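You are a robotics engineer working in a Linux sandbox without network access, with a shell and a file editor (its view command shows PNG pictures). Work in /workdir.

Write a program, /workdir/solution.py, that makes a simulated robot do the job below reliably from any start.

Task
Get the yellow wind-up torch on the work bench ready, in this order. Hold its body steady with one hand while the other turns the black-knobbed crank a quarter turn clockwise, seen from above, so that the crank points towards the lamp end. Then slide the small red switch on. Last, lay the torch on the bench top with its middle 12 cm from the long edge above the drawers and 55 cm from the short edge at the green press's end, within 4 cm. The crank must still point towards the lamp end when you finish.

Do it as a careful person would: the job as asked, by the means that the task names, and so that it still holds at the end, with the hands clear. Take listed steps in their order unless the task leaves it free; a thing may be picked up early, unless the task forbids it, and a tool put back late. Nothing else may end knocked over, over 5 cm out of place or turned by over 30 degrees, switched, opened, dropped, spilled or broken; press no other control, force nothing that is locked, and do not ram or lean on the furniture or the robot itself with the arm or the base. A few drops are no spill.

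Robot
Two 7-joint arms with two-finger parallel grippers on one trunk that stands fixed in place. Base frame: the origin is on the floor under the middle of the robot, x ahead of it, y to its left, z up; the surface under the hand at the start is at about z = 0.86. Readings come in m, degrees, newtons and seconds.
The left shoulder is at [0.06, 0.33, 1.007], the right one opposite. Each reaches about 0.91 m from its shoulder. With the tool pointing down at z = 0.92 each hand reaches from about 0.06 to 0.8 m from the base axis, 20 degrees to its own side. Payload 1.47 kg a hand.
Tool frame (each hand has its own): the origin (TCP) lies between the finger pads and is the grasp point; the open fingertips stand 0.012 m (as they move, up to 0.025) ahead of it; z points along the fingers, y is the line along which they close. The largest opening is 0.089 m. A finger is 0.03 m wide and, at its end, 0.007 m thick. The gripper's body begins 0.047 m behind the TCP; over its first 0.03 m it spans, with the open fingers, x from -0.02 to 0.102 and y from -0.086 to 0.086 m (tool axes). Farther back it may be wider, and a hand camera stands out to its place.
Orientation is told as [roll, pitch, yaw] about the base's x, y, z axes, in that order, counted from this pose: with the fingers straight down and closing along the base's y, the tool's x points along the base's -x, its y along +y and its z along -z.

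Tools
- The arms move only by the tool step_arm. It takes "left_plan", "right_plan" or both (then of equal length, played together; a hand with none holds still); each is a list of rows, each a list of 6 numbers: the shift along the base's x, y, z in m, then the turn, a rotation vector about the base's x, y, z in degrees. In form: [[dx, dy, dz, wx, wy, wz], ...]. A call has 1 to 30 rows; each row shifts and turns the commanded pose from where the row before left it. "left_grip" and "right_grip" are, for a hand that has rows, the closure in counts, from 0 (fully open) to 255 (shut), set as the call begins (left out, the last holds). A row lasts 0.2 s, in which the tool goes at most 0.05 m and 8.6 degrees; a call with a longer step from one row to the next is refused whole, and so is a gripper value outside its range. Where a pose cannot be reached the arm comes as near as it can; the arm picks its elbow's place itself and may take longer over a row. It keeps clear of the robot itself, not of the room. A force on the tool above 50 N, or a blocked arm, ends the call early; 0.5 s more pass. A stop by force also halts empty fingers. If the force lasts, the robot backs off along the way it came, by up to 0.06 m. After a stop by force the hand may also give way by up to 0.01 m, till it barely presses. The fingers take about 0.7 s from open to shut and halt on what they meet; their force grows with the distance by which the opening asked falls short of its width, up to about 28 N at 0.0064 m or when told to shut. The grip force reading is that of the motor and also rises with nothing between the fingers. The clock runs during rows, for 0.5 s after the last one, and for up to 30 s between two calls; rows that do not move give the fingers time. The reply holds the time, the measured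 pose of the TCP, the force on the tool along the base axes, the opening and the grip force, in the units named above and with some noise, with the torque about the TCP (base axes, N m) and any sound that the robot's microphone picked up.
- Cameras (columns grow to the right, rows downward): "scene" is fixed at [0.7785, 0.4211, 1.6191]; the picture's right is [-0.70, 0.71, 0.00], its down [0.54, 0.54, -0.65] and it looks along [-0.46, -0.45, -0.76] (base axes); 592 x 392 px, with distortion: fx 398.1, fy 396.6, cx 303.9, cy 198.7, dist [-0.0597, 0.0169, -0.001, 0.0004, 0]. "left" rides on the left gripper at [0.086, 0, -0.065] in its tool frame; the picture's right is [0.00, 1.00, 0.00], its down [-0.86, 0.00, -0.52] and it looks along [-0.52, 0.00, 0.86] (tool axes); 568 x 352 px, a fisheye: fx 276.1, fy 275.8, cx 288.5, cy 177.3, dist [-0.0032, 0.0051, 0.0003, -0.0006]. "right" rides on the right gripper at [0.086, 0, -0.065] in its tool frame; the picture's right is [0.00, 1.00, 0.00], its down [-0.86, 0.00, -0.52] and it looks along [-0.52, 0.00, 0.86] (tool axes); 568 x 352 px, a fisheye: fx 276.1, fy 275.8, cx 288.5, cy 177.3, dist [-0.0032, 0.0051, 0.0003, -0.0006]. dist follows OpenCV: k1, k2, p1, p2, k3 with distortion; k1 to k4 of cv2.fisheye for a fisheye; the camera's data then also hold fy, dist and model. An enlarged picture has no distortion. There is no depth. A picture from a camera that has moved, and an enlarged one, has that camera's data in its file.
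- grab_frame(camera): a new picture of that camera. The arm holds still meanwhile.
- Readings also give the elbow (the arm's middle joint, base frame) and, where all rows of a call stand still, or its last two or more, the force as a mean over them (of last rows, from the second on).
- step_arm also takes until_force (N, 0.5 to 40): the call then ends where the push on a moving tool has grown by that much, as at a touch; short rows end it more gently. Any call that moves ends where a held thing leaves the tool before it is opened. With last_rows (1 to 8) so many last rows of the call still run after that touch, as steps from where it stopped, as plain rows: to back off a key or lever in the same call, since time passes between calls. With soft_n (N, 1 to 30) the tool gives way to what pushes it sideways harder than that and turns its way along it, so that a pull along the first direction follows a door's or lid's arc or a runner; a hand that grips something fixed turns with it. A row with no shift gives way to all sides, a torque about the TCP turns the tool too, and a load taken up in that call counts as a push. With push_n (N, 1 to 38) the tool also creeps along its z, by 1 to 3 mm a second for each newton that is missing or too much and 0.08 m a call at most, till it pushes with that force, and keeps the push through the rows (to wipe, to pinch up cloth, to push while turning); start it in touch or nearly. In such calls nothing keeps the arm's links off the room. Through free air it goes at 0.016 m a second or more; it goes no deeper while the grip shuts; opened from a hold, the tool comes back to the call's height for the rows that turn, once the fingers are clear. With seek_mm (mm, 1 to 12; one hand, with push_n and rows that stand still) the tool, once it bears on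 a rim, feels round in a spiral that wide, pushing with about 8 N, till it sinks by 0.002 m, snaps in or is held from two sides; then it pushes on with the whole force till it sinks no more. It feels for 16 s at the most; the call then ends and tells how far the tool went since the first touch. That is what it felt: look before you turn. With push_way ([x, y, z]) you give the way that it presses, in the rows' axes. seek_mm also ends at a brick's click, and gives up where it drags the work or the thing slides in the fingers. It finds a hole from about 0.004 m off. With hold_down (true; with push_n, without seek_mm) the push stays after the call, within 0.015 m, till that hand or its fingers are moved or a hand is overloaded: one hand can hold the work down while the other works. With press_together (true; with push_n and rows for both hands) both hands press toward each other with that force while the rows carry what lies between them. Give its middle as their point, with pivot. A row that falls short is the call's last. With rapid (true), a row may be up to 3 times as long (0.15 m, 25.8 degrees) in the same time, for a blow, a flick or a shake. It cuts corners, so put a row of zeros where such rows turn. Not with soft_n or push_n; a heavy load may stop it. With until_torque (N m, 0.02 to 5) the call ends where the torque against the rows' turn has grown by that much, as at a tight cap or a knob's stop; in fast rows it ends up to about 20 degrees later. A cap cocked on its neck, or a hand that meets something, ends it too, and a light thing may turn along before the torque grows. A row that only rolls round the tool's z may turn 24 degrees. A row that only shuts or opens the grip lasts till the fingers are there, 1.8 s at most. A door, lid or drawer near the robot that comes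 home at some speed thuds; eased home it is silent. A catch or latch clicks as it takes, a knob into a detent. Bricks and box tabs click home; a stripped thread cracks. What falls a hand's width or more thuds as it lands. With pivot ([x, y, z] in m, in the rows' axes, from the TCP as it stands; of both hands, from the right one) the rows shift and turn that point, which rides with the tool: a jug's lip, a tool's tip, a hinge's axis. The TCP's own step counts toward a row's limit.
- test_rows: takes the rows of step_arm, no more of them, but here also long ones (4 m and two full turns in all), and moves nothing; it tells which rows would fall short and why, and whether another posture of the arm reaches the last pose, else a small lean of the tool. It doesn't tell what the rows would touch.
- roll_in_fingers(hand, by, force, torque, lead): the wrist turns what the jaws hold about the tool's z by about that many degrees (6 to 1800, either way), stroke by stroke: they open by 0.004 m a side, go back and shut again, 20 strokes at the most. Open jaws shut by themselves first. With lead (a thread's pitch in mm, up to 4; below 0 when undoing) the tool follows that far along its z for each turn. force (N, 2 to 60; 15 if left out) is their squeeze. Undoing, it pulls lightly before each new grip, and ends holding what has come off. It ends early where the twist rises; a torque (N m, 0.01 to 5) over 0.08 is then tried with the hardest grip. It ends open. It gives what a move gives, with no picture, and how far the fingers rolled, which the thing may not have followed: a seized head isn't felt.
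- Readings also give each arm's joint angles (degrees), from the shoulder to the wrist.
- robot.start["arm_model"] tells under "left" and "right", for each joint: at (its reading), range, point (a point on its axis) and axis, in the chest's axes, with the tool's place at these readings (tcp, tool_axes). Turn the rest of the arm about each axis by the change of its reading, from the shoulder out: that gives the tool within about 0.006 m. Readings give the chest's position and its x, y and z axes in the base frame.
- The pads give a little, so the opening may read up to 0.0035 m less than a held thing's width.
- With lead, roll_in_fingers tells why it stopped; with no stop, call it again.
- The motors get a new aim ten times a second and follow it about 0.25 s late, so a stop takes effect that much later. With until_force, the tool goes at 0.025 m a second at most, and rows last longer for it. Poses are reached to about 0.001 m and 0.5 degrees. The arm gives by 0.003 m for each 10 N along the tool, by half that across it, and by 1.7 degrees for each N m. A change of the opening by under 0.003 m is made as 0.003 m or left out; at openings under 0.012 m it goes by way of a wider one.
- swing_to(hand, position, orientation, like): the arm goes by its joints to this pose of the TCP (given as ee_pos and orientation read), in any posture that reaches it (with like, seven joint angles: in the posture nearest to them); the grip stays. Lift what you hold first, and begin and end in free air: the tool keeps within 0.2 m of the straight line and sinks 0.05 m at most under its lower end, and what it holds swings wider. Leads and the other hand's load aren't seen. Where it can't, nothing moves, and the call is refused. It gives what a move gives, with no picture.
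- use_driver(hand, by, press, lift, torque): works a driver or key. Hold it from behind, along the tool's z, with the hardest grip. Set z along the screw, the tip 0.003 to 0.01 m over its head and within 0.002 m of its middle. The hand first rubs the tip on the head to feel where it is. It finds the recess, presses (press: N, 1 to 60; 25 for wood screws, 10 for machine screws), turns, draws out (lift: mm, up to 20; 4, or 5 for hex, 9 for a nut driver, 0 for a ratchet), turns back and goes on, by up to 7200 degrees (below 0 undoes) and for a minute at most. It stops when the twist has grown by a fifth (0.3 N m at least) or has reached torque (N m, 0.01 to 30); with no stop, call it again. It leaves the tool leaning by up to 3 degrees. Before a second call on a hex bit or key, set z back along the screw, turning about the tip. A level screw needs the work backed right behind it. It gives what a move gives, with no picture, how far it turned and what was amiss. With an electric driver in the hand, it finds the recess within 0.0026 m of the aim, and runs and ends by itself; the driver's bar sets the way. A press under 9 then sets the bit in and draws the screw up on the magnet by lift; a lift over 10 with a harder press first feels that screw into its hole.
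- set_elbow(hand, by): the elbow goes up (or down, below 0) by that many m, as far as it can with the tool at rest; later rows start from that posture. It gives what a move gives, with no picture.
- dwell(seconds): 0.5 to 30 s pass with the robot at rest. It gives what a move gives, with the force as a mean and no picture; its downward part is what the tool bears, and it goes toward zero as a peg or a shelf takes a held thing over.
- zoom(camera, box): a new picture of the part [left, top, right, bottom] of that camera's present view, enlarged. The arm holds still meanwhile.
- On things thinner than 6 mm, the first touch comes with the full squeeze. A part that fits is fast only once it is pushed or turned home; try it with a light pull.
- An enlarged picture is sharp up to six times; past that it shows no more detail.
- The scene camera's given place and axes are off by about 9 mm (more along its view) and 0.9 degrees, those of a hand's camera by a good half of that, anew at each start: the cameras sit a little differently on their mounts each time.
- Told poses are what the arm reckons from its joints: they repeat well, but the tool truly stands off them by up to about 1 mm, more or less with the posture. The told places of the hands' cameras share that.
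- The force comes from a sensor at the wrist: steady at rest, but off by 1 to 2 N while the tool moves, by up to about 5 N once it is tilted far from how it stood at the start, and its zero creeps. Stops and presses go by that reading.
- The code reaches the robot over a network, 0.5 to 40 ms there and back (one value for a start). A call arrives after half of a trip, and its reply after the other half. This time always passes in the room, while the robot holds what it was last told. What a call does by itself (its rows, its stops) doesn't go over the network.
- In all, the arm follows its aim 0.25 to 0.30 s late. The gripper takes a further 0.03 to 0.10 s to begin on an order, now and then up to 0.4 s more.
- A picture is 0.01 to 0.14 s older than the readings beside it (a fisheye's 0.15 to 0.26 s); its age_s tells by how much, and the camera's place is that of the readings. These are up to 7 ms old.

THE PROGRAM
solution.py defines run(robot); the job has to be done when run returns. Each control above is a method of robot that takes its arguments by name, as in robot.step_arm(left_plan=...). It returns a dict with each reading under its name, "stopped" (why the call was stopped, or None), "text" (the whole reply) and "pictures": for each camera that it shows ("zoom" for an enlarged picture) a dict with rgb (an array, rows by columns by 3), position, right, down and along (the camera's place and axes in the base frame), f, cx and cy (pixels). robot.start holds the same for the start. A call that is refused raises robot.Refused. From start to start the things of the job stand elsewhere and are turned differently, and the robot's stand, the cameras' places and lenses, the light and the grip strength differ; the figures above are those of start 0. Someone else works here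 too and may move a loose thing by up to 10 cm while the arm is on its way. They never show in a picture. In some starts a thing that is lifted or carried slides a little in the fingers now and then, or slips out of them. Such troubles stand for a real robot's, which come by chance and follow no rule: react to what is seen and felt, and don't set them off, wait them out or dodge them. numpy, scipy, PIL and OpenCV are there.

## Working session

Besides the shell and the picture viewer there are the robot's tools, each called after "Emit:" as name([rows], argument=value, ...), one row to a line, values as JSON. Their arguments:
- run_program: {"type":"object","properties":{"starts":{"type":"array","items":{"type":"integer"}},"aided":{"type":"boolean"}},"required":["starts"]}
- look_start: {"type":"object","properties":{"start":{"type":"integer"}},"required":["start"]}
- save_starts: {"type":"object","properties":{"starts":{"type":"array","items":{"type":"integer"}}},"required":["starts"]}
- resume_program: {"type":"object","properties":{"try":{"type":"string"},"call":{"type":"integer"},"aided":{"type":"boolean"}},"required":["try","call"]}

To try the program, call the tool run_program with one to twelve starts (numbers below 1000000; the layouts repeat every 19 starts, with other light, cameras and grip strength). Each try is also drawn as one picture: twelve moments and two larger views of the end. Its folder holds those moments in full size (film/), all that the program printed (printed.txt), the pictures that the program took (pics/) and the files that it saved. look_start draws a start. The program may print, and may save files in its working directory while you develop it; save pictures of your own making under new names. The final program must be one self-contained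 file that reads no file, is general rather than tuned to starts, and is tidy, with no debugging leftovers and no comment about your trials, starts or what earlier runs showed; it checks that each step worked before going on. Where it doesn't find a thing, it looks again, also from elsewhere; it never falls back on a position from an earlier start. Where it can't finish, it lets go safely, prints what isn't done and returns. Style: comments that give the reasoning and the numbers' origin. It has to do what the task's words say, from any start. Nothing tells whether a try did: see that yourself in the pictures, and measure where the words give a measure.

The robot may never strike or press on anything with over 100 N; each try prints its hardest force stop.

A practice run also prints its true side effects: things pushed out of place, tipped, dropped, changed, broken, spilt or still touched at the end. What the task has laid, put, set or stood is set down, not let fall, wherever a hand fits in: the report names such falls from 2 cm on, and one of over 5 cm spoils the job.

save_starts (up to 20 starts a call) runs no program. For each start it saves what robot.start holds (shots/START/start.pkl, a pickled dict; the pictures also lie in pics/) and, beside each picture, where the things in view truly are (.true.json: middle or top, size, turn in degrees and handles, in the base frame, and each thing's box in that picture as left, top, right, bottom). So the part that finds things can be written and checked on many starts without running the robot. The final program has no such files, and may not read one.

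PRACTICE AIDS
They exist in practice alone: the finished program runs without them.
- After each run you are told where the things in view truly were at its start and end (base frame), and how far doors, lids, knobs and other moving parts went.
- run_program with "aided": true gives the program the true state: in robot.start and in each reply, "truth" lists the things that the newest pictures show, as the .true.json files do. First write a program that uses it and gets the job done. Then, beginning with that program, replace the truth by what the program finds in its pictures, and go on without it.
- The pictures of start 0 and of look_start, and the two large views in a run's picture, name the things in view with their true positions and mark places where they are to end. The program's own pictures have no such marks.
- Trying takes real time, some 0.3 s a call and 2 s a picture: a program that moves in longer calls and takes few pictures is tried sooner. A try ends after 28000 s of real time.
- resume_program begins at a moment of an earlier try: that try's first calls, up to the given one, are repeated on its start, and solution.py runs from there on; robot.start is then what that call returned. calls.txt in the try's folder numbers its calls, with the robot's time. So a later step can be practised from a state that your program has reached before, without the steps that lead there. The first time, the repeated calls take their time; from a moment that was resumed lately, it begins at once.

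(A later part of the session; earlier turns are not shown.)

```bash
cd /workdir; cat src/vision.py src/bench.py
```

```text
"""Get the wind-up torch ready: turn its crank, slide its switch on, lay it in place.

The left hand holds and carries the torch, the right hand works crank and switch. The torch
is first set square before the robot, tail to the left, because only then is there room for
both hands. Every step is measured afterwards with a hand camera and repeated if need be.

Lengths are in metres, angles in degrees, forces in newtons.
"""
from contextlib import suppress
from dataclasses import dataclass, replace
from itertools import chain

import cv2
import numpy as np
from scipy.ndimage import map_coordinates
from scipy.optimize import least_squares
from scipy.spatial.transform import Rotation

UP = np.array([0.0, 0.0, 1.0])
BENCH_Z = 0.86  # from the robot's description; checked by the cameras


class Unfinished(Exception):
    """A step can't be done; the message says why."""


def wrap(angle):
    return (angle + 180.0) % 360.0 - 180.0


def heading(angle):
    """The level unit vector at this angle from the base's x."""
    return np.array([np.cos(np.radians(angle)), np.sin(np.radians(angle)), 0.0])


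def bearing(vector):
    return float(np.degrees(np.arctan2(vector[1], vector[0])))


def about_z(angle):
    return np.column_stack([heading(angle), heading(angle + 90), UP])


def tool_axes(angles):
    """The tool's axes (columns) for [roll, pitch, yaw], counted from fingers straight down."""
    return Rotation.from_euler("xyz", angles, degrees=True).as_matrix() @ np.diag([-1, 1, -1])


# ---------------------------------------------------------------------------- the torch
# Its own frame: origin on the bench under its middle, x towards the tail, z up.
# All sizes are measured from close pictures of it.

BODY_WIDTH = 0.052
CRANK_AXLE = np.array([0.0275, 0.0, 0.0])
CRANK_RADIUS = 0.040
KNOB_WIDTH, KNOB_FOOT, KNOB_TOP = 0.0196, 0.0565, 0.078
SWITCH_OFF = np.array([-0.0357, -0.008, 0.0])  # it slides along +y
SWITCH_WIDTH, SWITCH_TOP, SWITCH_TRAVEL = 0.0114, 0.0476, 0.012
MIDDLE = np.array([0.0, 0.0, 0.04])  # where cameras aim


def sphere(count=300):
    """Directions spread evenly over the sphere, by the golden angle."""
    k = np.arange(count) + 0.5
    z, turn = 1 - 2 * k / count, k * np.pi * (3 - np.sqrt(5))
    return np.column_stack([np.sqrt(1 - z * z) * np.cos(turn), np.sqrt(1 - z * z) * np.sin(turn), z])


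def rounded_box(low, high, rounding):
    low, high, out = np.array(low), np.array(high), sphere()
    return np.where(out > 0, high - rounding, low + rounding) + rounding * out


def rounded_cylinder(centre, axis, radius, length, rounding):
    axis, out = np.array(axis), sphere()
    radial = out - np.outer(out @ axis, axis)
    radial /= np.linalg.norm(radial, axis=1, keepdims=True)
    ends = np.outer(np.sign(out @ axis) * (length / 2 - rounding), axis)
    return np.array(centre) + ends + radial * (radius - rounding) + rounding * out


# Surface points of each convex part. Arm and knob are given about the axle, pointing along x.
SHAPES = {
    "body": rounded_box([-0.0523, -BODY_WIDTH / 2, 0], [0.0675, BODY_WIDTH / 2, 0.0402], 0.0125),
    "lamp": rounded_cylinder([-0.0585, 0, 0.0233], [1, 0, 0], 0.0225, 0.018, 0.003),
    "switch": rounded_box([-SWITCH_WIDTH / 2, -SWITCH_WIDTH / 2, 0.04],
                          [SWITCH_WIDTH / 2, SWITCH_WIDTH / 2, SWITCH_TOP], 0.001),
    "arm": rounded_box([-0.008, -0.007, 0.050], [CRANK_RADIUS + 0.006, 0.007, KNOB_FOOT], 0.001),
    "knob": rounded_cylinder([CRANK_RADIUS, 0, (KNOB_FOOT + KNOB_TOP) / 2], UP,
                             KNOB_WIDTH / 2, KNOB_TOP - KNOB_FOOT, 0.0022),
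}


@dataclass(frozen=True)
class Torch:
    pos: np.ndarray      # origin in the base frame
    yaw: float           # heading of the tail
    crank: float = 90.0  # clockwise turn still wanted till the crank points at the lamp
    slide: float = 0.0   # how far the switch has gone towards "on"

    def place(self, points, part="body"):
        """Points given in a part's own frame, in the base frame."""
        points = np.asarray(points, float)
        if part in ("arm", "knob"):
            points = points @ about_z(180 + self.crank).T + CRANK_AXLE
        elif part == "switch":
            points = points + SWITCH_OFF + [0, self.slide, 0]
        return points @ about_z(self.yaw).T + self.pos

    def shifted(self, step):
        """This torch changed by [x, y, z in mm, yaw, crank in degrees, slide in mm]."""
        return Torch(self.pos + step[:3] / 1000, wrap(self.yaw + step[3]),
                     wrap(self.crank + step[4]), self.slide + step[5] / 1000)


# ---------------------------------------------------------------------------- seeing

class View:
    """A hand camera's fisheye picture, with colour maps that hardly depend on the light."""

    def __init__(self, picture, position):
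        self.lens = picture
        self.position = position
        self.axes = np.array([picture["right"], picture["down"], picture["along"]])
        image = cv2.GaussianBlur(picture["rgb"].astype(np.float32), (0, 0), 0.7)
        red, green, blue = np.moveaxis(image, 2, 0)
        total = red + green + blue + 20  # the 20 keeps the grain of black things out
        value = image.max(axis=2)
        bright = np.percentile(value, 75)
        self.maps = {
            "yellow": (green - blue) / total,  # floor 0.02, wood 0.10, torch 0.24
            "red": (red - green) / total,      # wood 0.08, switch 0.4
            "warm": (red - blue) / total,      # floor 0.04, wood 0.18
            "dark": 1 - value / bright,        # wood 0, black plastic 0.75
            # Blur drags the edge of a ratio towards the darker side, but not that of a difference.
            "yellow edge": (green - blue) / bright,
            "red edge": (red - green) / bright,
        }

    def project(self, points):
        """Pixels of base-frame points, by OpenCV's fisheye model."""
        x, y, z = np.moveaxis((points - self.position) @ self.axes.T, -1, 0)
        off_axis = np.maximum(np.hypot(x, y), 1e-9)
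        angle = np.arctan2(off_axis, z)
        bent = angle * np.polyval([*self.lens["dist"][3::-1], 1.0], angle ** 2) / off_axis
        return np.stack([self.lens["cx"] + self.lens["f"] * bent * x,
                         self.lens["cy"] + self.lens["fy"] * bent * y], axis=-1)

    def read(self, colour, pixels):
        """A colour map at these pixels; NaN outside the picture."""
        return map_coordinates(self.maps[colour], [pixels[..., 1], pixels[..., 0]],
                               order=1, cval=np.nan)

    def at(self, colour, points):
        return self.read(colour, self.project(points))


class Plan:
    """A square grid on a level plane, on which a view is redrawn as seen from above."""

    def __init__(self, centre, half, cell):
        steps = np.arange(-half, half, cell)
        self.cell = cell
        self.points = np.stack(np.meshgrid(steps, steps, [0.0]), axis=-1)[:, :, 0] + centre


YELLOW = 0.165  # midway between the wood and the torch


def likeness(view, centres, yaw):
    """How much each of these places looks like a torch with this heading, from 0 to 1."""
    def share(colour, points, low, high):
        seen = view.at(colour, centres[:, None] + np.array(points) @ about_z(yaw).T)
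        return np.nan_to_num(np.clip((seen - low) / (high - low), 0, 1))

    rim = [[x, y, 0.033] for x in (-0.04, -0.02, 0, 0.02, 0.04, 0.055) for y in (-0.019, 0.019)]
    around = [[x, y, 0.02] for x in (-0.04, 0, 0.04) for y in (-0.044, 0.044)] + [[0.085, 0, 0.02]]
    lamp = [[-0.059, y, 0.043] for y in (-0.01, 0, 0.01)]
    slot = [SWITCH_OFF + [0, slide, 0.045] for slide in (0, SWITCH_TRAVEL / 2, SWITCH_TRAVEL)]
    return (2 * share("yellow", rim, 0.13, 0.19).mean(axis=1)
            + 1 - share("yellow", around, 0.13, 0.19).mean(axis=1)
            + share("dark", lamp, 0.2, 0.5).mean(axis=1)
            + share("red", slot, 0.15, 0.27).max(axis=1)) / 5


def guess_torches(view, bench_z):
    """Rough places and headings of the yellow things that might be the torch, likeliest first."""
    plan = Plan(np.array([*view.position[:2], bench_z + 0.03]), 0.7, 0.004)
    yellow = (view.at("yellow", plan.points) > YELLOW) & (view.at("dark", plan.points) < 0.6)
    # Closing by 28 mm joins what the crank and glare cut apart.
    yellow = cv2.morphologyEx(yellow.astype(np.uint8), cv2.MORPH_CLOSE, np.ones((7, 7), np.uint8))
    count, labels, stats, _ = cv2.connectedComponentsWithStats(yellow)
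    guesses = []
    for label in range(1, count):
        if not 0.0015 < stats[label, cv2.CC_STAT_AREA] * plan.cell ** 2 < 0.014:  # 0.006 from above
            continue
        middle = np.array([*plan.points[labels == label].mean(axis=0)[:2], bench_z])
        centres = Plan(middle, 0.028, 0.004).points.reshape(-1, 3)
        yaws = np.arange(-180.0, 180.0, 6.0)
        scores = np.array([likeness(view, centres, yaw) for yaw in yaws])
        turn, place = np.unravel_index(scores.argmax(), scores.shape)
        if scores.max() > 0.6:  # with its switch hidden the torch makes 0.8 at best
            guesses.append((scores.max(), Torch(centres[place], yaws[turn])))
    return [torch for _, torch in sorted(guesses, key=lambda guess: -guess[0])]


def spot_controls(view, torch):
    """The torch with the crank angle and switch place that suit the view best."""
    knob = 0.6 * (SHAPES["knob"] - SHAPES["knob"].mean(axis=0)) + SHAPES["knob"].mean(axis=0)
    lamp = cv2.convexHull(view.project(torch.place(SHAPES["lamp"])).astype(np.float32))

    def darkness(crank):
        pixels = view.project(replace(torch, crank=crank).place(knob[::10], "knob"))
        clear = [cv2.pointPolygonTest(lamp, tuple(pixel), False) < 0 for pixel in pixels]
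        return np.nansum(view.read("dark", pixels[clear]))

    def redness(slide):
        return np.nansum(view.at("red", replace(torch, slide=slide).place(SHAPES["switch"], "switch")))

    return replace(torch, crank=max(range(-180, 180, 3), key=darkness),
                   slide=max(np.linspace(0, SWITCH_TRAVEL, 7), key=redness))


# For each part: the colour map that falls at its outline, by how much at least (a quarter of
# the usual step), how many outline points are tested, and the parts that may hide or blur them.
OUTLINES = {
    "body": ("yellow edge", 0.06, 60, ("lamp", "switch", "arm", "knob")),
    "lamp": ("dark", 0.15, 24, ("body", "switch", "knob")),
    "switch": ("red edge", 0.08, 16, ("lamp", "arm", "knob")),
    "knob": ("dark", 0.15, 20, ("lamp", "arm")),
}


def find_edges(view, torch, reach):
    """Match each part's expected outline with the sharpest edge within reach (mm) of it.

    Gives the picture's scale (pixels per mm) and, for each part, the matched model points,
    their edge pixels, the outline's normals there, and how many points were tested.
    """
    scale = view.lens["f"] / (1000 * np.linalg.norm(torch.place(MIDDLE) - view.position))
    corners, hulls = {}, {}
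    for part, shape in SHAPES.items():
        # Outlines are convex only without the fisheye's bending, so the hull is taken there.
        local = (torch.place(shape, part) - view.position) @ view.axes.T
        flat = (local[:, :2] / local[:, 2:]).astype(np.float32)
        corners[part] = shape[cv2.convexHull(flat, returnPoints=False)[:, 0]]
        hulls[part] = view.project(torch.place(corners[part], part)).astype(np.float32)

    edges = {}
    for part, (colour, least, count, hiders) in OUTLINES.items():
        ring = np.vstack([corners[part], corners[part][:1]])
        along = np.r_[0, np.cumsum(np.linalg.norm(np.diff(view.project(torch.place(ring, part)), axis=0), axis=1))]
        marks = (np.arange(count) + 0.5) / count * along[-1]
        points, ahead = (np.column_stack([np.interp(marks + lead, along, axis) for axis in ring.T])
                         for lead in (0, 0.1))
        pixels = view.project(torch.place(points, part))
        tangents = view.project(torch.place(ahead, part)) - pixels
        normals = tangents[:, ::-1] * [1, -1] / np.linalg.norm(tangents, axis=1, keepdims=True)
        in_sight = np.array([all(cv2.pointPolygonTest(hulls[other], tuple(pixel), True) < -1.5 * scale
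                                 for other in hiders) for pixel in pixels])

        offsets = np.arange(-reach * scale - 0.5, reach * scale + 0.5, 0.125)
        line = pixels[:, None] + offsets[None, :, None] * normals[:, None]
        fall = np.nan_to_num(view.read(colour, line - normals[:, None]) - view.read(colour, line + normals[:, None]))
        peak = fall.argmax(axis=1)
        found = in_sight & (fall.max(axis=1) > least) & (peak > 0) & (peak < len(offsets) - 1)
        edges[part] = (points[found], line[np.arange(count), peak][found], normals[found], in_sight.sum())
    return scale, edges


def misfits(view, torch, scale, edges):
    """For each part, how far (mm) the model's outline lies off the matched edges."""
    return {part: np.sum((view.project(torch.place(points, part)) - pixels) * normals, axis=1) / scale
            for part, (points, pixels, normals, _) in edges.items()}


def fit_outline(view, torch, reaches):
    """Draw the model onto the edges in ever narrower searches.

    The height is free too, as the apparent size tells it. Also gives the share of each
    part's outline that was met within 1 mm, or within a pixel and a half from afar.
    """
    for reach in reaches:
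        scale, edges = find_edges(view, torch, reach)

        def residuals(step):
            # The weak pull on the step only pins what the picture doesn't show.
            return np.concatenate([*misfits(view, torch.shifted(step), scale, edges).values(), step / 30])

        torch = torch.shifted(least_squares(residuals, np.zeros(6), loss="cauchy",
                                            f_scale=max(0.4, reach / 4), max_nfev=15).x)
    shares = {part: np.sum(np.abs(off) < max(1.0, 1.5 / scale)) / max(edges[part][3], 6)
              for part, off in misfits(view, torch, scale, edges).items()}
    return torch, shares


def find_torch(view, bench_z):
    """The torch with its crank and switch, and how well each part was seen; or (None, None).

    Other yellow things lie on the bench, so a guess counts only if the outline bears it out.
    """
    for guess in guess_torches(view, bench_z):
        torch, _ = fit_outline(view, spot_controls(view, guess), (8, 5))
        torch, shares = fit_outline(view, spot_controls(view, torch), (4, 2.5, 1.5))
        if shares["body"] > 0.65 and abs(torch.pos[2] - bench_z) < 0.04:
            return torch, shares
    return None, None


@dataclass(frozen=True)
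class Bench:
    """The corner of the bench top at which the robot stands."""
    corner: np.ndarray
    along: np.ndarray   # along the long edge
    inward: np.ndarray  # along the short edge

    def point(self, from_short_edge, from_long_edge):
        return self.corner + from_short_edge * self.along + from_long_edge * self.inward

    def distances(self, point):
        """From the short edge and from the long edge."""
        return np.array([self.along, self.inward]) @ (point - self.corner)


def find_bench(view, inside):
    """The bench's near corner, from the outline of the wood round a point on it; or None.

    Drawers and press are on the robot's side and end: the other two edges are out of reach.
    """
    plan = Plan(inside, 0.7, 0.004)
    warm = view.at("warm", plan.points)
    near = np.linalg.norm(plan.points - inside, axis=2) < 0.15
    # Half the step from wood to floor. The wood's own level takes out the colour cast.
    limit = np.nanpercentile(warm[near], 60) - 0.07
    wood = cv2.morphologyEx((warm > limit).astype(np.uint8), cv2.MORPH_OPEN, np.ones((3, 3), np.uint8))
    outlines = cv2.findContours(wood, cv2.RETR_EXTERNAL, cv2.CHAIN_APPROX_NONE)[0]
    if not outlines:
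        return None
    columns, rows = max(outlines, key=cv2.contourArea)[:, 0].T
    # Where the picture or the grid ends is no edge of the bench.
    pictured = cv2.erode(np.isfinite(warm).astype(np.uint8), np.ones((5, 5), np.uint8), borderValue=0)
    rim = plan.points[rows, columns][pictured[rows, columns] > 0] - inside

    def edge(angle):
        """The most rim points on one line (8 mm wide) that faces this way, and its distance."""
        counts, bins = np.histogram(-rim @ heading(angle), np.arange(0, 0.7, 0.002))
        counts = np.convolve(counts, np.ones(4), "same")
        return counts.max(), bins[counts.argmax()]

    angle = max(np.arange(0, 360, 0.25), key=lambda a: edge(a)[0] * edge(a + 90)[0])
    (count_a, back_a), (count_b, back_b) = edge(angle), edge(angle + 90)
    if min(count_a, count_b) * plan.cell < 0.12:
        return None
    first, second = heading(angle), heading(angle + 90)
    corner = inside - back_a * first - back_b * second

    def far_wood(bench):
        strip = [bench.point(u, v) for u in np.arange(0.9, 1.5, 0.02) for v in (0.03, 0.08, 0.13)]
        return np.mean(view.at("warm", np.array(strip)) > limit)

    # The bench is 0.7 m deep, so only beside the long edge is there wood beyond 0.9 m.
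    wrong, bench = sorted([Bench(corner, first, second), Bench(corner, second, first)], key=far_wood)
    return bench if far_wood(bench) > far_wood(wrong) + 0.15 else None
```

```bash
cd /workdir; cat dev/logwrap.py; cat dev/report.py; ls runs/012_start5; cut -c1-220 runs/012_start5/log.txt | head -70
```

```text
# ======================= development logging (not part of the solution) =======================
import pickle as _pickle, inspect as _inspect, time as _time
np.set_printoptions(precision=4, suppress=True, linewidth=200)
_log = open("log.txt", "w")
def _say(*a): print(*a, file=_log, flush=True)
_TRUE = {}
def _truth(r):
    for t in r.get("truth") or []: _TRUE[t["name"]] = t
def _where():
    return "/".join(f.function for f in _inspect.stack()[2:9][::-1] if f.filename == _where.__code__.co_filename and not f.function.startswith("_") and f.function not in ("run", "do", "step", "follow", "call"))
class _Proxy:
    def __init__(s, r): s.r = r; s.start = r.start; s.Refused = r.Refused; s.n = 0; _truth(r.start)
    def __getattr__(s, name):
        def call(**kw):
            r = getattr(s.r, name)(**kw); s.n += 1; _truth(r)
            if name in ("step_arm", "swing_to", "set_elbow"):
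                h = kw.get("hand") or ("left" if "left_plan" in kw else "right"); o = "right" if h == "left" else "left"
                opt = {k: v for k, v in kw.items() if not k.endswith("_plan")}
                _say(s.n, "%.1f" % r["time_s"], _where(), h[0], len(kw.get(h + "_plan", [])), opt or "", r[h + "_ee_pos"], r[h + "_orientation"], "F", r[h + "_ft_force"], "w", r[h + "_width"], "q", [round(x) for x in r[h + "_joint angles"]],
                     "| oF", r[o + "_ft_force"], "oT", r[o + "_wrist_torque"], "ow", r[o + "_width"], "STOP " + str(r["stopped"])[:110] if r["stopped"] else "")
                extra = [l for l in r["text"].splitlines() if not l.startswith(("left_", "right_", "time_s", "chest", "truth", "left joints", "right joints", "stopped in"))]
                if extra: _say("      TEXT", " / ".join(extra)[:300])
            elif name == "grab_frame": _say(s.n, _where(), "picture", kw)
            return r
        return call
_VIEWS = []
_fit = fit_outline
def fit_outline(view, torch, reaches):
    t, sh = _fit(view, torch, reaches)
    if reaches[-1] < 2:
        T = _TRUE.get("wind-up torch")
        _say("      SEEN", t.pos, "yaw %.1f crank %.1f slide %.1f" % (t.yaw, t.crank, t.slide * 1000), {k: round(float(x), 2) for k, x in sh.items()},
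             *(["TRUE", T["centre"], T["yaw"], _TRUE["torch crank"]["now"], _TRUE["torch switch"]["now"]] if T else []))
    return t, sh
_View = View
class View(_View):
    def __init__(s, picture, position):
        _View.__init__(s, picture, position); _VIEWS.append((picture, position, _where(), {k: dict(v) for k, v in _TRUE.items()}))
_set_down = Job.set_down
def _sd(s):
    if s.robot.start.get("truth"):
        s.left.look(); _say("      CARRIED", _TRUE.get("wind-up torch"))
    _set_down(s)
Job.set_down = _sd
_run = run
def run(robot):
    try: _run(_Proxy(robot))
    finally: _pickle.dump(_VIEWS, open("views.pkl", "wb"))
"""One line for each try of a batch, from its log."""
import re,sys,glob,numpy as np
for d in sorted(glob.glob(f'runs/{sys.argv[1]}_*'),key=lambda d:int(d.split('start')[1])):
    L=open(d+'/log.txt').read().splitlines()
    n=lambda p:sum(bool(re.search(p,l)) for l in L)
    cr=[];pend=False;F=0;Fs=0
    for l in L:
        v=re.findall(r'\[[^\]]*\]',l)
        if 'lead_knob' in l: pend=True;F=max(F,np.linalg.norm(eval(v[2])))
        if 'push_switch' in l: Fs=max(Fs,np.linalg.norm(eval(v[2])))
        if 'SEEN' in l and pend: cr.append(re.search(r'crank (\S+)',l).group(1));pend=False
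    tail=[l for l in L if re.search(r'hold_tail/grasp/grip',l)]
    q=re.search(r'q (\[[^\]]*\])',tail[0]).group(1) if tail else ''
    stops=[re.sub(r'.*?\d (\S+) .*STOP (.*)',r'\1: \2',l)[-150:] for l in L if 'STOP' in l]
    print(d[5:],'grasps',n(r'carry/grasp/grip.*255'),'tail',n(r'hold_tail/grasp/grip.*255'),'search',n(r'search/overviews/look'and r'overviews/look picture'),'cal',n(r'calibrate/observe/glance/look picture'),'crank',cr,'F %.1f'%F,'pushes',n('slide_switch/come_in/move.*until'),'F %.1f'%Fs,'insp',n('inspect/glance/look picture'),q)
    for s in stops: print('      ',s)
    for l in L:
        if 'TEXT' in l and 'heard: click'!=l.split('TEXT ')[1].strip(): print(l[:220])
calls.txt
film
film.png
log.txt
pics
printed.txt
solution.py
views.pkl
1 4.4 park/move r 19  [0.3001, -0.4501, 1.1692] [-0.1, 0.2, -135.1] F [0.1, 0.2, -0.2] w 0.0888 q [2, -38, -16, 115, -10, 102, -58] | oF [0.0, 0.4, -0.1] oT [-0.06, -0.01, -0.01] ow 0.0888 
2 5.5 park r 0 {'hand': 'right', 'by': 0.2} [0.3001, -0.4498, 1.1695] [0.0, 0.1, -135.0] F [0.0, 0.1, 0.0] w 0.0888 q [-13, -36, -8, 115, -4, 101, -65] | oF [0.2, 0.2, -0.2] oT [-0.03, 0.03, 0.0] ow 0.0888 
      TEXT right hand out of reach, approached as far as the arm can: row 1
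      SEEN [0.4758 0.0833 0.8619] yaw -107.0 crank 90.7 slide 0.0 {'body': 0.98, 'lamp': 1.0, 'switch': 0.0, 'knob': 1.0} TRUE [0.482, 0.088, 0.883] -107.0 0.0 -0.0
3 8.3 calibrate/observe/glance/move l 8  [0.4757, 0.0835, 1.0248] [0.1, 0.2, 0.0] F [-0.3, -0.1, -0.1] w 0.0888 q [73, 2, -43, 106, 1, 73, -150] | oF [-0.2, 0.0, 0.2] oT [0.01, -0.04, -0.01] ow 0.0888 
6 calibrate/observe/glance/look picture {'camera': 'left'}
      SEEN [0.4818 0.0879 0.8568] yaw -106.7 crank 89.5 slide 0.3 {'body': 1.0, 'lamp': 1.0, 'switch': 1.0, 'knob': 0.83} TRUE [0.482, 0.088, 0.883] -107.0 0.0 -0.0
7 13.9 calibrate/observe/glance/move l 13  [0.482, 0.151, 1.0083] [0.0, 29.8, 90.2] F [-0.1, 0.1, -0.1] w 0.0888 q [64, -14, -50, 125, 22, 58, -86] | oF [0.1, 0.0, 0.3] oT [0.0, 0.02, -0.01] ow 0.0888 
10 calibrate/observe/glance/look picture {'camera': 'left'}
      SEEN [0.4814 0.0861 0.8572] yaw -106.7 crank 89.5 slide -0.1 {'body': 1.0, 'lamp': 1.0, 'switch': 1.0, 'knob': 1.0} TRUE [0.482, 0.088, 0.883] -107.0 0.0 -0.0
11 19.4 calibrate/observe/glance/move l 13  [0.4824, 0.0871, 1.0249] [0.1, 0.2, 179.9] F [-0.6, 0.4, 0.2] w 0.0888 q [48, 2, -19, 106, 1, 73, 29] | oF [0.0, 0.1, 0.1] oT [-0.01, 0.0, 0.0] ow 0.0888 
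14 calibrate/observe/glance/look picture {'camera': 'left'}
      SEEN [0.481  0.087  0.8559] yaw -106.8 crank 84.3 slide -0.3 {'body': 1.0, 'lamp': 1.0, 'switch': 1.0, 'knob': 0.31} TRUE [0.482, 0.088, 0.883] -107.0 0.0 -0.0
15 24.4 set_square/carry/grasp/observe/glance/move l 10  [0.4846, 0.0968, 0.9626] [-0.2, 0.1, -106.4] F [-0.3, 0.2, -0.1] w 0.0888 q [47, 3, -19, 114, 1, 63, 102] | oF [0.0, 0.2, -0.1] oT [-0.02, 0.0, 0.0] ow 0.0888 
18 set_square/carry/grasp/observe/glance/look picture {'camera': 'left'}
      SEEN [0.4282 0.0154 0.8598] yaw -112.9 crank 90.1 slide -0.3 {'body': 0.95, 'lamp': 0.45, 'switch': 0.81, 'knob': 1.0} TRUE [0.428, 0.017, 0.883] -113.0 -0.6 0.0
19 27.9 set_square/carry/grasp/observe/glance/move l 3  [0.4317, 0.0248, 0.9632] [-0.1, 0.2, -106.6] F [0.1, 0.2, -0.1] w 0.0888 q [52, 3, -13, 114, 0, 63, 112] | oF [-0.2, -0.2, -0.1] oT [0.03, -0.03, -0.01] ow 0.0888 
21 set_square/carry/grasp/observe/glance/look picture {'camera': 'left'}
      SEEN [0.428  0.016  0.8597] yaw -112.8 crank 90.0 slide 0.1 {'body': 1.0, 'lamp': 0.43, 'switch': 0.94, 'knob': 0.93} TRUE [0.428, 0.017, 0.883] -113.0 -0.6 0.0
22 30.0 set_square/carry/grasp/observe/glance/move l 1  [0.4318, 0.025, 0.963] [0.4, -0.1, -113.1] F [0.0, 0.4, -0.3] w 0.0888 q [52, 2, -13, 115, 0, 62, 106] | oF [0.0, -0.1, 0.0] oT [0.02, 0.0, -0.01] ow 0.0888 
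24 set_square/carry/grasp/observe/glance/look picture {'camera': 'left'}
      SEEN [0.4281 0.016  0.8596] yaw -112.8 crank 90.2 slide -0.0 {'body': 1.0, 'lamp': 0.36, 'switch': 1.0, 'knob': 1.0} TRUE [0.428, 0.017, 0.883] -113.0 -0.6 0.0
25 32.0 set_square/carry/grasp/reach/move l 1  [0.4326, 0.0255, 0.9631] [-0.1, 0.0, -113.0] F [-0.3, 0.3, 0.0] w 0.0888 q [52, 3, -13, 115, 1, 63, 106] | oF [-0.1, -0.2, -0.2] oT [0.02, -0.02, -0.01] ow 0.0888 
26 35.2 set_square/carry/grasp/move l 5 {'until_force': 6.0} [0.4319, 0.0258, 0.8977] [-0.2, 0.1, -113.0] F [-0.1, 0.2, -0.1] w 0.0888 q [51, 7, -12, 121, 2, 53, 105] | oF [0.0, -0.1, -0.1] oT [0.02, -0.01, -0.01] ow 0.0
28 set_square/carry/grasp/look picture {'camera': 'left'}
      SEEN [0.4281 0.0158 0.86  ] yaw -112.8 crank 89.7 slide -0.1 {'body': 0.83, 'lamp': 0.36, 'switch': 0.88, 'knob': 0.07} TRUE [0.428, 0.017, 0.883] -113.0 -0.6 0.0
29 37.7 set_square/carry/grasp/grip l 2 {'left_grip': 255} [0.4319, 0.0257, 0.8981] [-0.2, 0.0, -112.7] F [-0.2, -0.1, 0.2] w 0.0521 q [51, 7, -12, 121, 2, 53, 105] | oF [-0.1, 0.0, -0.1] oT [0.0, -0.01, -0.01] ow 0.0888
30 39.0 set_square/carry/move l 4  [0.4315, 0.0257, 0.9158] [-0.1, 0.1, -112.7] F [-0.2, 0.5, -2.7] w 0.0521 q [51, 5, -12, 119, 1, 56, 106] | oF [-0.1, -0.2, 0.0] oT [0.03, -0.02, -0.01] ow 0.0888 
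31 45.6 set_square/carry/move l 30  [0.4132, -0.0588, 0.917] [0.1, 0.1, 99.8] F [-0.7, 0.0, 0.2] w 0.0521 q [50, 13, -2, 109, 1, 58, -33] | oF [0.0, 0.2, -0.1] oT [-0.03, 0.01, -0.01] ow 0.0888 
32 46.6 set_square/carry/move l 2  [0.4121, -0.0638, 0.9167] [0.1, 0.2, 89.8] F [-0.4, 0.3, 0.2] w 0.0521 q [49, 14, -1, 108, 0, 58, -42] | oF [0.1, 0.1, 0.0] oT [-0.01, 0.01, -0.01] ow 0.0888 
34 set_square/carry/look picture {'camera': 'left'}
      CARRIED {'name': 'wind-up torch', 'centre': [0.412, -0.055, 0.883], 'size': [0.135, 0.052, 0.046], 'yaw': 90.0, 'tilt': 0, 'foot_top_z': [0.86, 0.907]}
35 49.7 set_square/carry/set_down/move l 14 {'until_force': 15.0} [0.413, -0.0647, 0.917] [0.0, 0.3, 89.8] F [-0.1, 0.3, -1.6] w 0.0521 q [49, 14, -1, 108, 0, 58, -42] | oF [0.0, 0.0, -0.1] oT [-0.01, 0.01, -0.01] ow 0.0
36 51.0 set_square/carry/release/grip l 2 {'left_grip': 0} [0.4119, -0.0642, 0.917] [0.0, 0.2, 89.8] F [-0.2, 0.2, -0.3] w 0.0883 q [49, 14, -1, 108, 0, 58, -42] | oF [0.1, 0.1, 0.0] oT [-0.02, 0.03, -0.01] ow 0.0888 
37 52.6 set_square/carry/release/back_off/move l 5  [0.4123, -0.0643, 0.9861] [0.0, -0.3, 89.8] F [0.2, 0.2, -0.4] w 0.0883 q [48, 11, 0, 100, 0, 69, -42] | oF [0.0, 0.2, 0.0] oT [-0.03, 0.0, -0.01] ow 0.0888 
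38 53.5 set_square/carry/observe/glance/move l 2  [0.4126, -0.0538, 1.0254] [0.0, 0.3, 89.8] F [-0.1, 0.0, -0.5] w 0.0883 q [48, 8, 0, 98, 0, 74, -43] | oF [0.2, 0.1, -0.2] oT [-0.01, 0.03, -0.01] ow 0.0888 
40 set_square/carry/observe/glance/look picture {'camera': 'left'}
      SEEN [ 0.413  -0.0554  0.8585] yaw 90.0 crank 97.6 slide 0.0 {'body': 1.0, 'lamp': 0.6, 'switch': 1.0, 'knob': 1.0} TRUE [0.413, -0.056, 0.883] 90.0 -7.4 0.0
41 58.2 park/move l 14  [0.3006, 0.4506, 1.1698] [0.1, 0.3, 134.9] F [0.0, -0.3, -0.3] w 0.0883 q [23, -44, -26, 114, -18, 106, -46] | oF [0.0, 0.3, -0.2] oT [-0.03, -0.01, -0.01] ow 0.0888 
42 59.4 park l 0 {'hand': 'left', 'by': 0.2} [0.3007, 0.4499, 1.1698] [0.2, 0.0, 134.9] F [-0.2, 0.0, -0.5] w 0.0883 q [5, -38, -18, 114, -11, 103, -56] | oF [0.0, 0.0, 0.0] oT [0.01, 0.01, -0.01] ow 0.0888 
      TEXT left hand out of reach, approached as far as the arm can: row 1
43 62.0 calibrate/observe/glance/move r 10  [0.4123, -0.1173, 1.0091] [0.0, 29.6, -89.8] F [0.0, 0.0, 0.1] w 0.0888 q [16, -20, 2, 136, 34, 60, -89] | oF [-0.4, 0.5, 0.1] oT [-0.07, -0.06, 0.01] ow 0.0888 
46 calibrate/observe/glance/look picture {'camera': 'right'}
      SEEN [ 0.4109 -0.0524  0.866 ] yaw 89.7 crank 96.7 slide -0.0 {'body': 1.0, 'lamp': 1.0, 'switch': 1.0, 'knob': 1.0} TRUE [0.413, -0.056, 0.883] 90.0 -7.4 0.0
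47 67.5 calibrate/observe/glance/move r 13  [0.4108, -0.0517, 1.0246] [0.0, 0.4, 179.8] F [0.1, 0.2, 0.2] w 0.0888 q [-4, -8, 40, 114, 5, 72, 34] | oF [-0.4, 0.1, 0.1] oT [-0.03, -0.06, 0.01] ow 0.0883 
49 calibrate/observe/glance/look picture {'camera': 'right'}
      SEEN [ 0.418  -0.0533  0.8635] yaw 89.9 crank 96.5 slide 0.6 {'body': 1.0, 'lamp': 0.93, 'switch': 1.0, 'knob': 0.91} TRUE [0.413, -0.056, 0.883] 90.0 -7.4 0.0
50 72.0 calibrate/observe/glance/move r 13  [0.4182, -0.0529, 1.0257] [0.1, -0.1, 89.8] F [-0.2, 0.2, -0.1] w 0.0888 q [-15, -8, 50, 113, 6, 73, 123] | oF [-0.5, 0.1, 0.0] oT [-0.03, -0.08, 0.02] ow 0.0883 
52 calibrate/observe/glance/look picture {'camera': 'right'}
      SEEN [ 0.4149 -0.0595  0.8623] yaw 89.7 crank 97.2 slide 0.3 {'body': 1.0, 'lamp': 0.73, 'switch': 1.0, 'knob': 1.0} TRUE [0.413, -0.056, 0.883] 90.0 -7.4 0.0
53 77.7 park/move r 19  [0.2998, -0.4499, 1.1696] [-0.1, -0.2, -134.7] F [0.1, 0.4, 0.3] w 0.0888 q [9, -40, -20, 114, -13, 104, -54] | oF [-0.6, 0.1, 0.2] oT [-0.04, -0.1, 0.0] ow 0.0883 
54 78.7 park r 0 {'hand': 'right', 'by': 0.2} [0.3, -0.4498, 1.1698] [-0.1, -0.2, -134.9] F [-0.3, 0.3, 0.1] w 0.0888 q [-2, -38, -14, 114, -9, 102, -60] | oF [-0.4, 0.4, 0.0] oT [-0.07, -0.07, 0.0] ow 0.0883 
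      TEXT right hand out of reach, approached as far as the arm can: row 1
55 81.7 work_controls/hold_tail/grasp/observe/glance/move l 12  [0.4133, 0.0807, 0.9356] [0.7, 59.8, 90.4] F [-0.1, 0.3, 0.2] w 0.0888 q [75, -15, -60, 146, 67, 49, -127] | oF [0.0, 0.2, 0.1] oT [-0.02, 0.0, -0.02] ow 0.
57 work_controls/hold_tail/grasp/observe/glance/look picture {'camera': 'left'}
      SEEN [ 0.413  -0.0561  0.8599] yaw 90.2 crank 97.3 slide 2.0 {'body': 1.0, 'lamp': 1.0, 'switch': 0.0, 'knob': 1.0} TRUE [0.413, -0.056, 0.883] 90.0 -7.4 0.0
58 83.9 work_controls/hold_tail/grasp/reach/move l 1  [0.4119, 0.0786, 0.9355] [-0.3, 60.1, 90.1] F [-0.5, 0.0, -0.2] w 0.0883 q [75, -16, -60, 146, 68, 48, -127] | oF [0.1, 0.3, -0.1] oT [-0.05, 0.01, -0.01] ow 0.0888 
59 88.0 work_controls/hold_tail/grasp/move l 6 {'until_force': 6.0} [0.4133, 0.0013, 0.892] [-0.3, 60.1, 90.0] F [-0.2, 0.1, 0.4] w 0.0883 q [82, 6, -58, 141, 94, 56, -138] | oF [0.1, 0.1, 0.2] oT [-0.01, 0.02, -0.01] ow
61 work_controls/hold_tail/grasp/look picture {'camera': 'left'}
      SEEN [ 0.4127 -0.0558  0.8599] yaw 90.2 crank 97.5 slide 2.0 {'body': 0.9, 'lamp': 1.0, 'switch': 0.0, 'knob': 0.86} TRUE [0.413, -0.056, 0.883] 90.0 -7.4 0.0
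62 90.5 work_controls/hold_tail/grasp/grip l 2 {'left_grip': 255} [0.4134, 0.0016, 0.892] [-0.3, 60.1, 89.8] F [-1.1, 0.5, 1.2] w 0.0521 q [82, 7, -58, 141, 93, 57, -138] | oF [0.1, 0.2, 0.2] oT [-0.02, 0.02, -0.01] ow 0
63 94.8 work_controls/inspect/glance/move r 19  [0.4144, -0.0773, 1.0245] [-0.1, -9.8, 90.3] F [-0.2, 0.0, 0.0] w 0.0888 q [-26, -21, 50, 121, 26, 70, 104] | oF [-0.5, 0.3, 0.1] oT [-0.01, -0.05, 0.12] ow 0.0521 
65 work_controls/inspect/glance/look picture {'camera': 'right'}
      SEEN [ 0.4133 -0.0542  0.8594] yaw 89.2 crank 98.1 slide 0.3 {'body': 0.98, 'lamp': 0.43, 'switch': 0.88, 'knob': 0.54} TRUE [0.413, -0.056, 0.883] 90.0 -7.7 0.0
66 97.6 work_controls/turn_crank/grip r 2 {'right_grip': 147} [0.4141, -0.0774, 1.024] [-0.2, -9.8, 90.5] F [-0.1, -0.1, 0.3] w 0.0381 q [-26, -21, 50, 121, 26, 70, 104] | oF [-1.4, 1.0, 2.0] oT [-0.03, -0.12, 0.06] ow 0
67 101.0 work_controls/turn_crank/come_in/move r 14  [0.4757, -0.0192, 1.0322] [0.0, -25.1, -172.8] F [-0.3, 0.6, 0.2] w 0.0381 q [1, 40, 53, 63, -14, 110, 42] | oF [-0.5, -0.2, 0.1] oT [-0.08, 0.0, 0.08] ow 0.0521 
68 101.9 work_controls/turn_crank/come_in/reach/move r 2  [0.4763, -0.0179, 0.9726] [0.1, -25.2, -172.8] F [-0.1, 0.4, 0.7] w 0.0381 q [-2, 40, 52, 74, -14, 100, 41] | oF [-1.3, 0.2, 1.7] oT [0.21, -0.11, 0.1] ow 0.0521 
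69 103.7 work_controls/turn_crank/come_in/move r 3 {'until_force': 6.0} [0.4637, -0.0204, 0.9451] [0.1, -24.4, -172.9] F [0.0, 0.1, 0.3] w 0.0381 q [-6, 38, 54, 83, -15, 93, 42] | oF [-1.5, 0.0, 1.7] oT [0.14, -0.13, 0.1
70 104.8 work_controls/turn_crank/grip r 2 {'right_grip': 255} [0.4638, -0.0205, 0.9451] [0.1, -24.4, -172.9] F [0.2, 0.2, 0.4] w 0.0197 q [-6, 38, 54, 83, -15, 93, 42] | oF [-0.7, 0.3, 0.0] oT [0.27, -0.01, 0.06] ow 0.0
71 110.4 work_controls/turn_crank/lead_knob r 25 {'pivot': [-0.05016267686328141, -0.006208613253328062, -0.08510000000000006]} [0.4163, -0.0788, 0.946] [-0.4, -24.8, 89.3] F [8.0, -0.1, 0.0] w 0.0197 q [-30, -20, 53, 13
```

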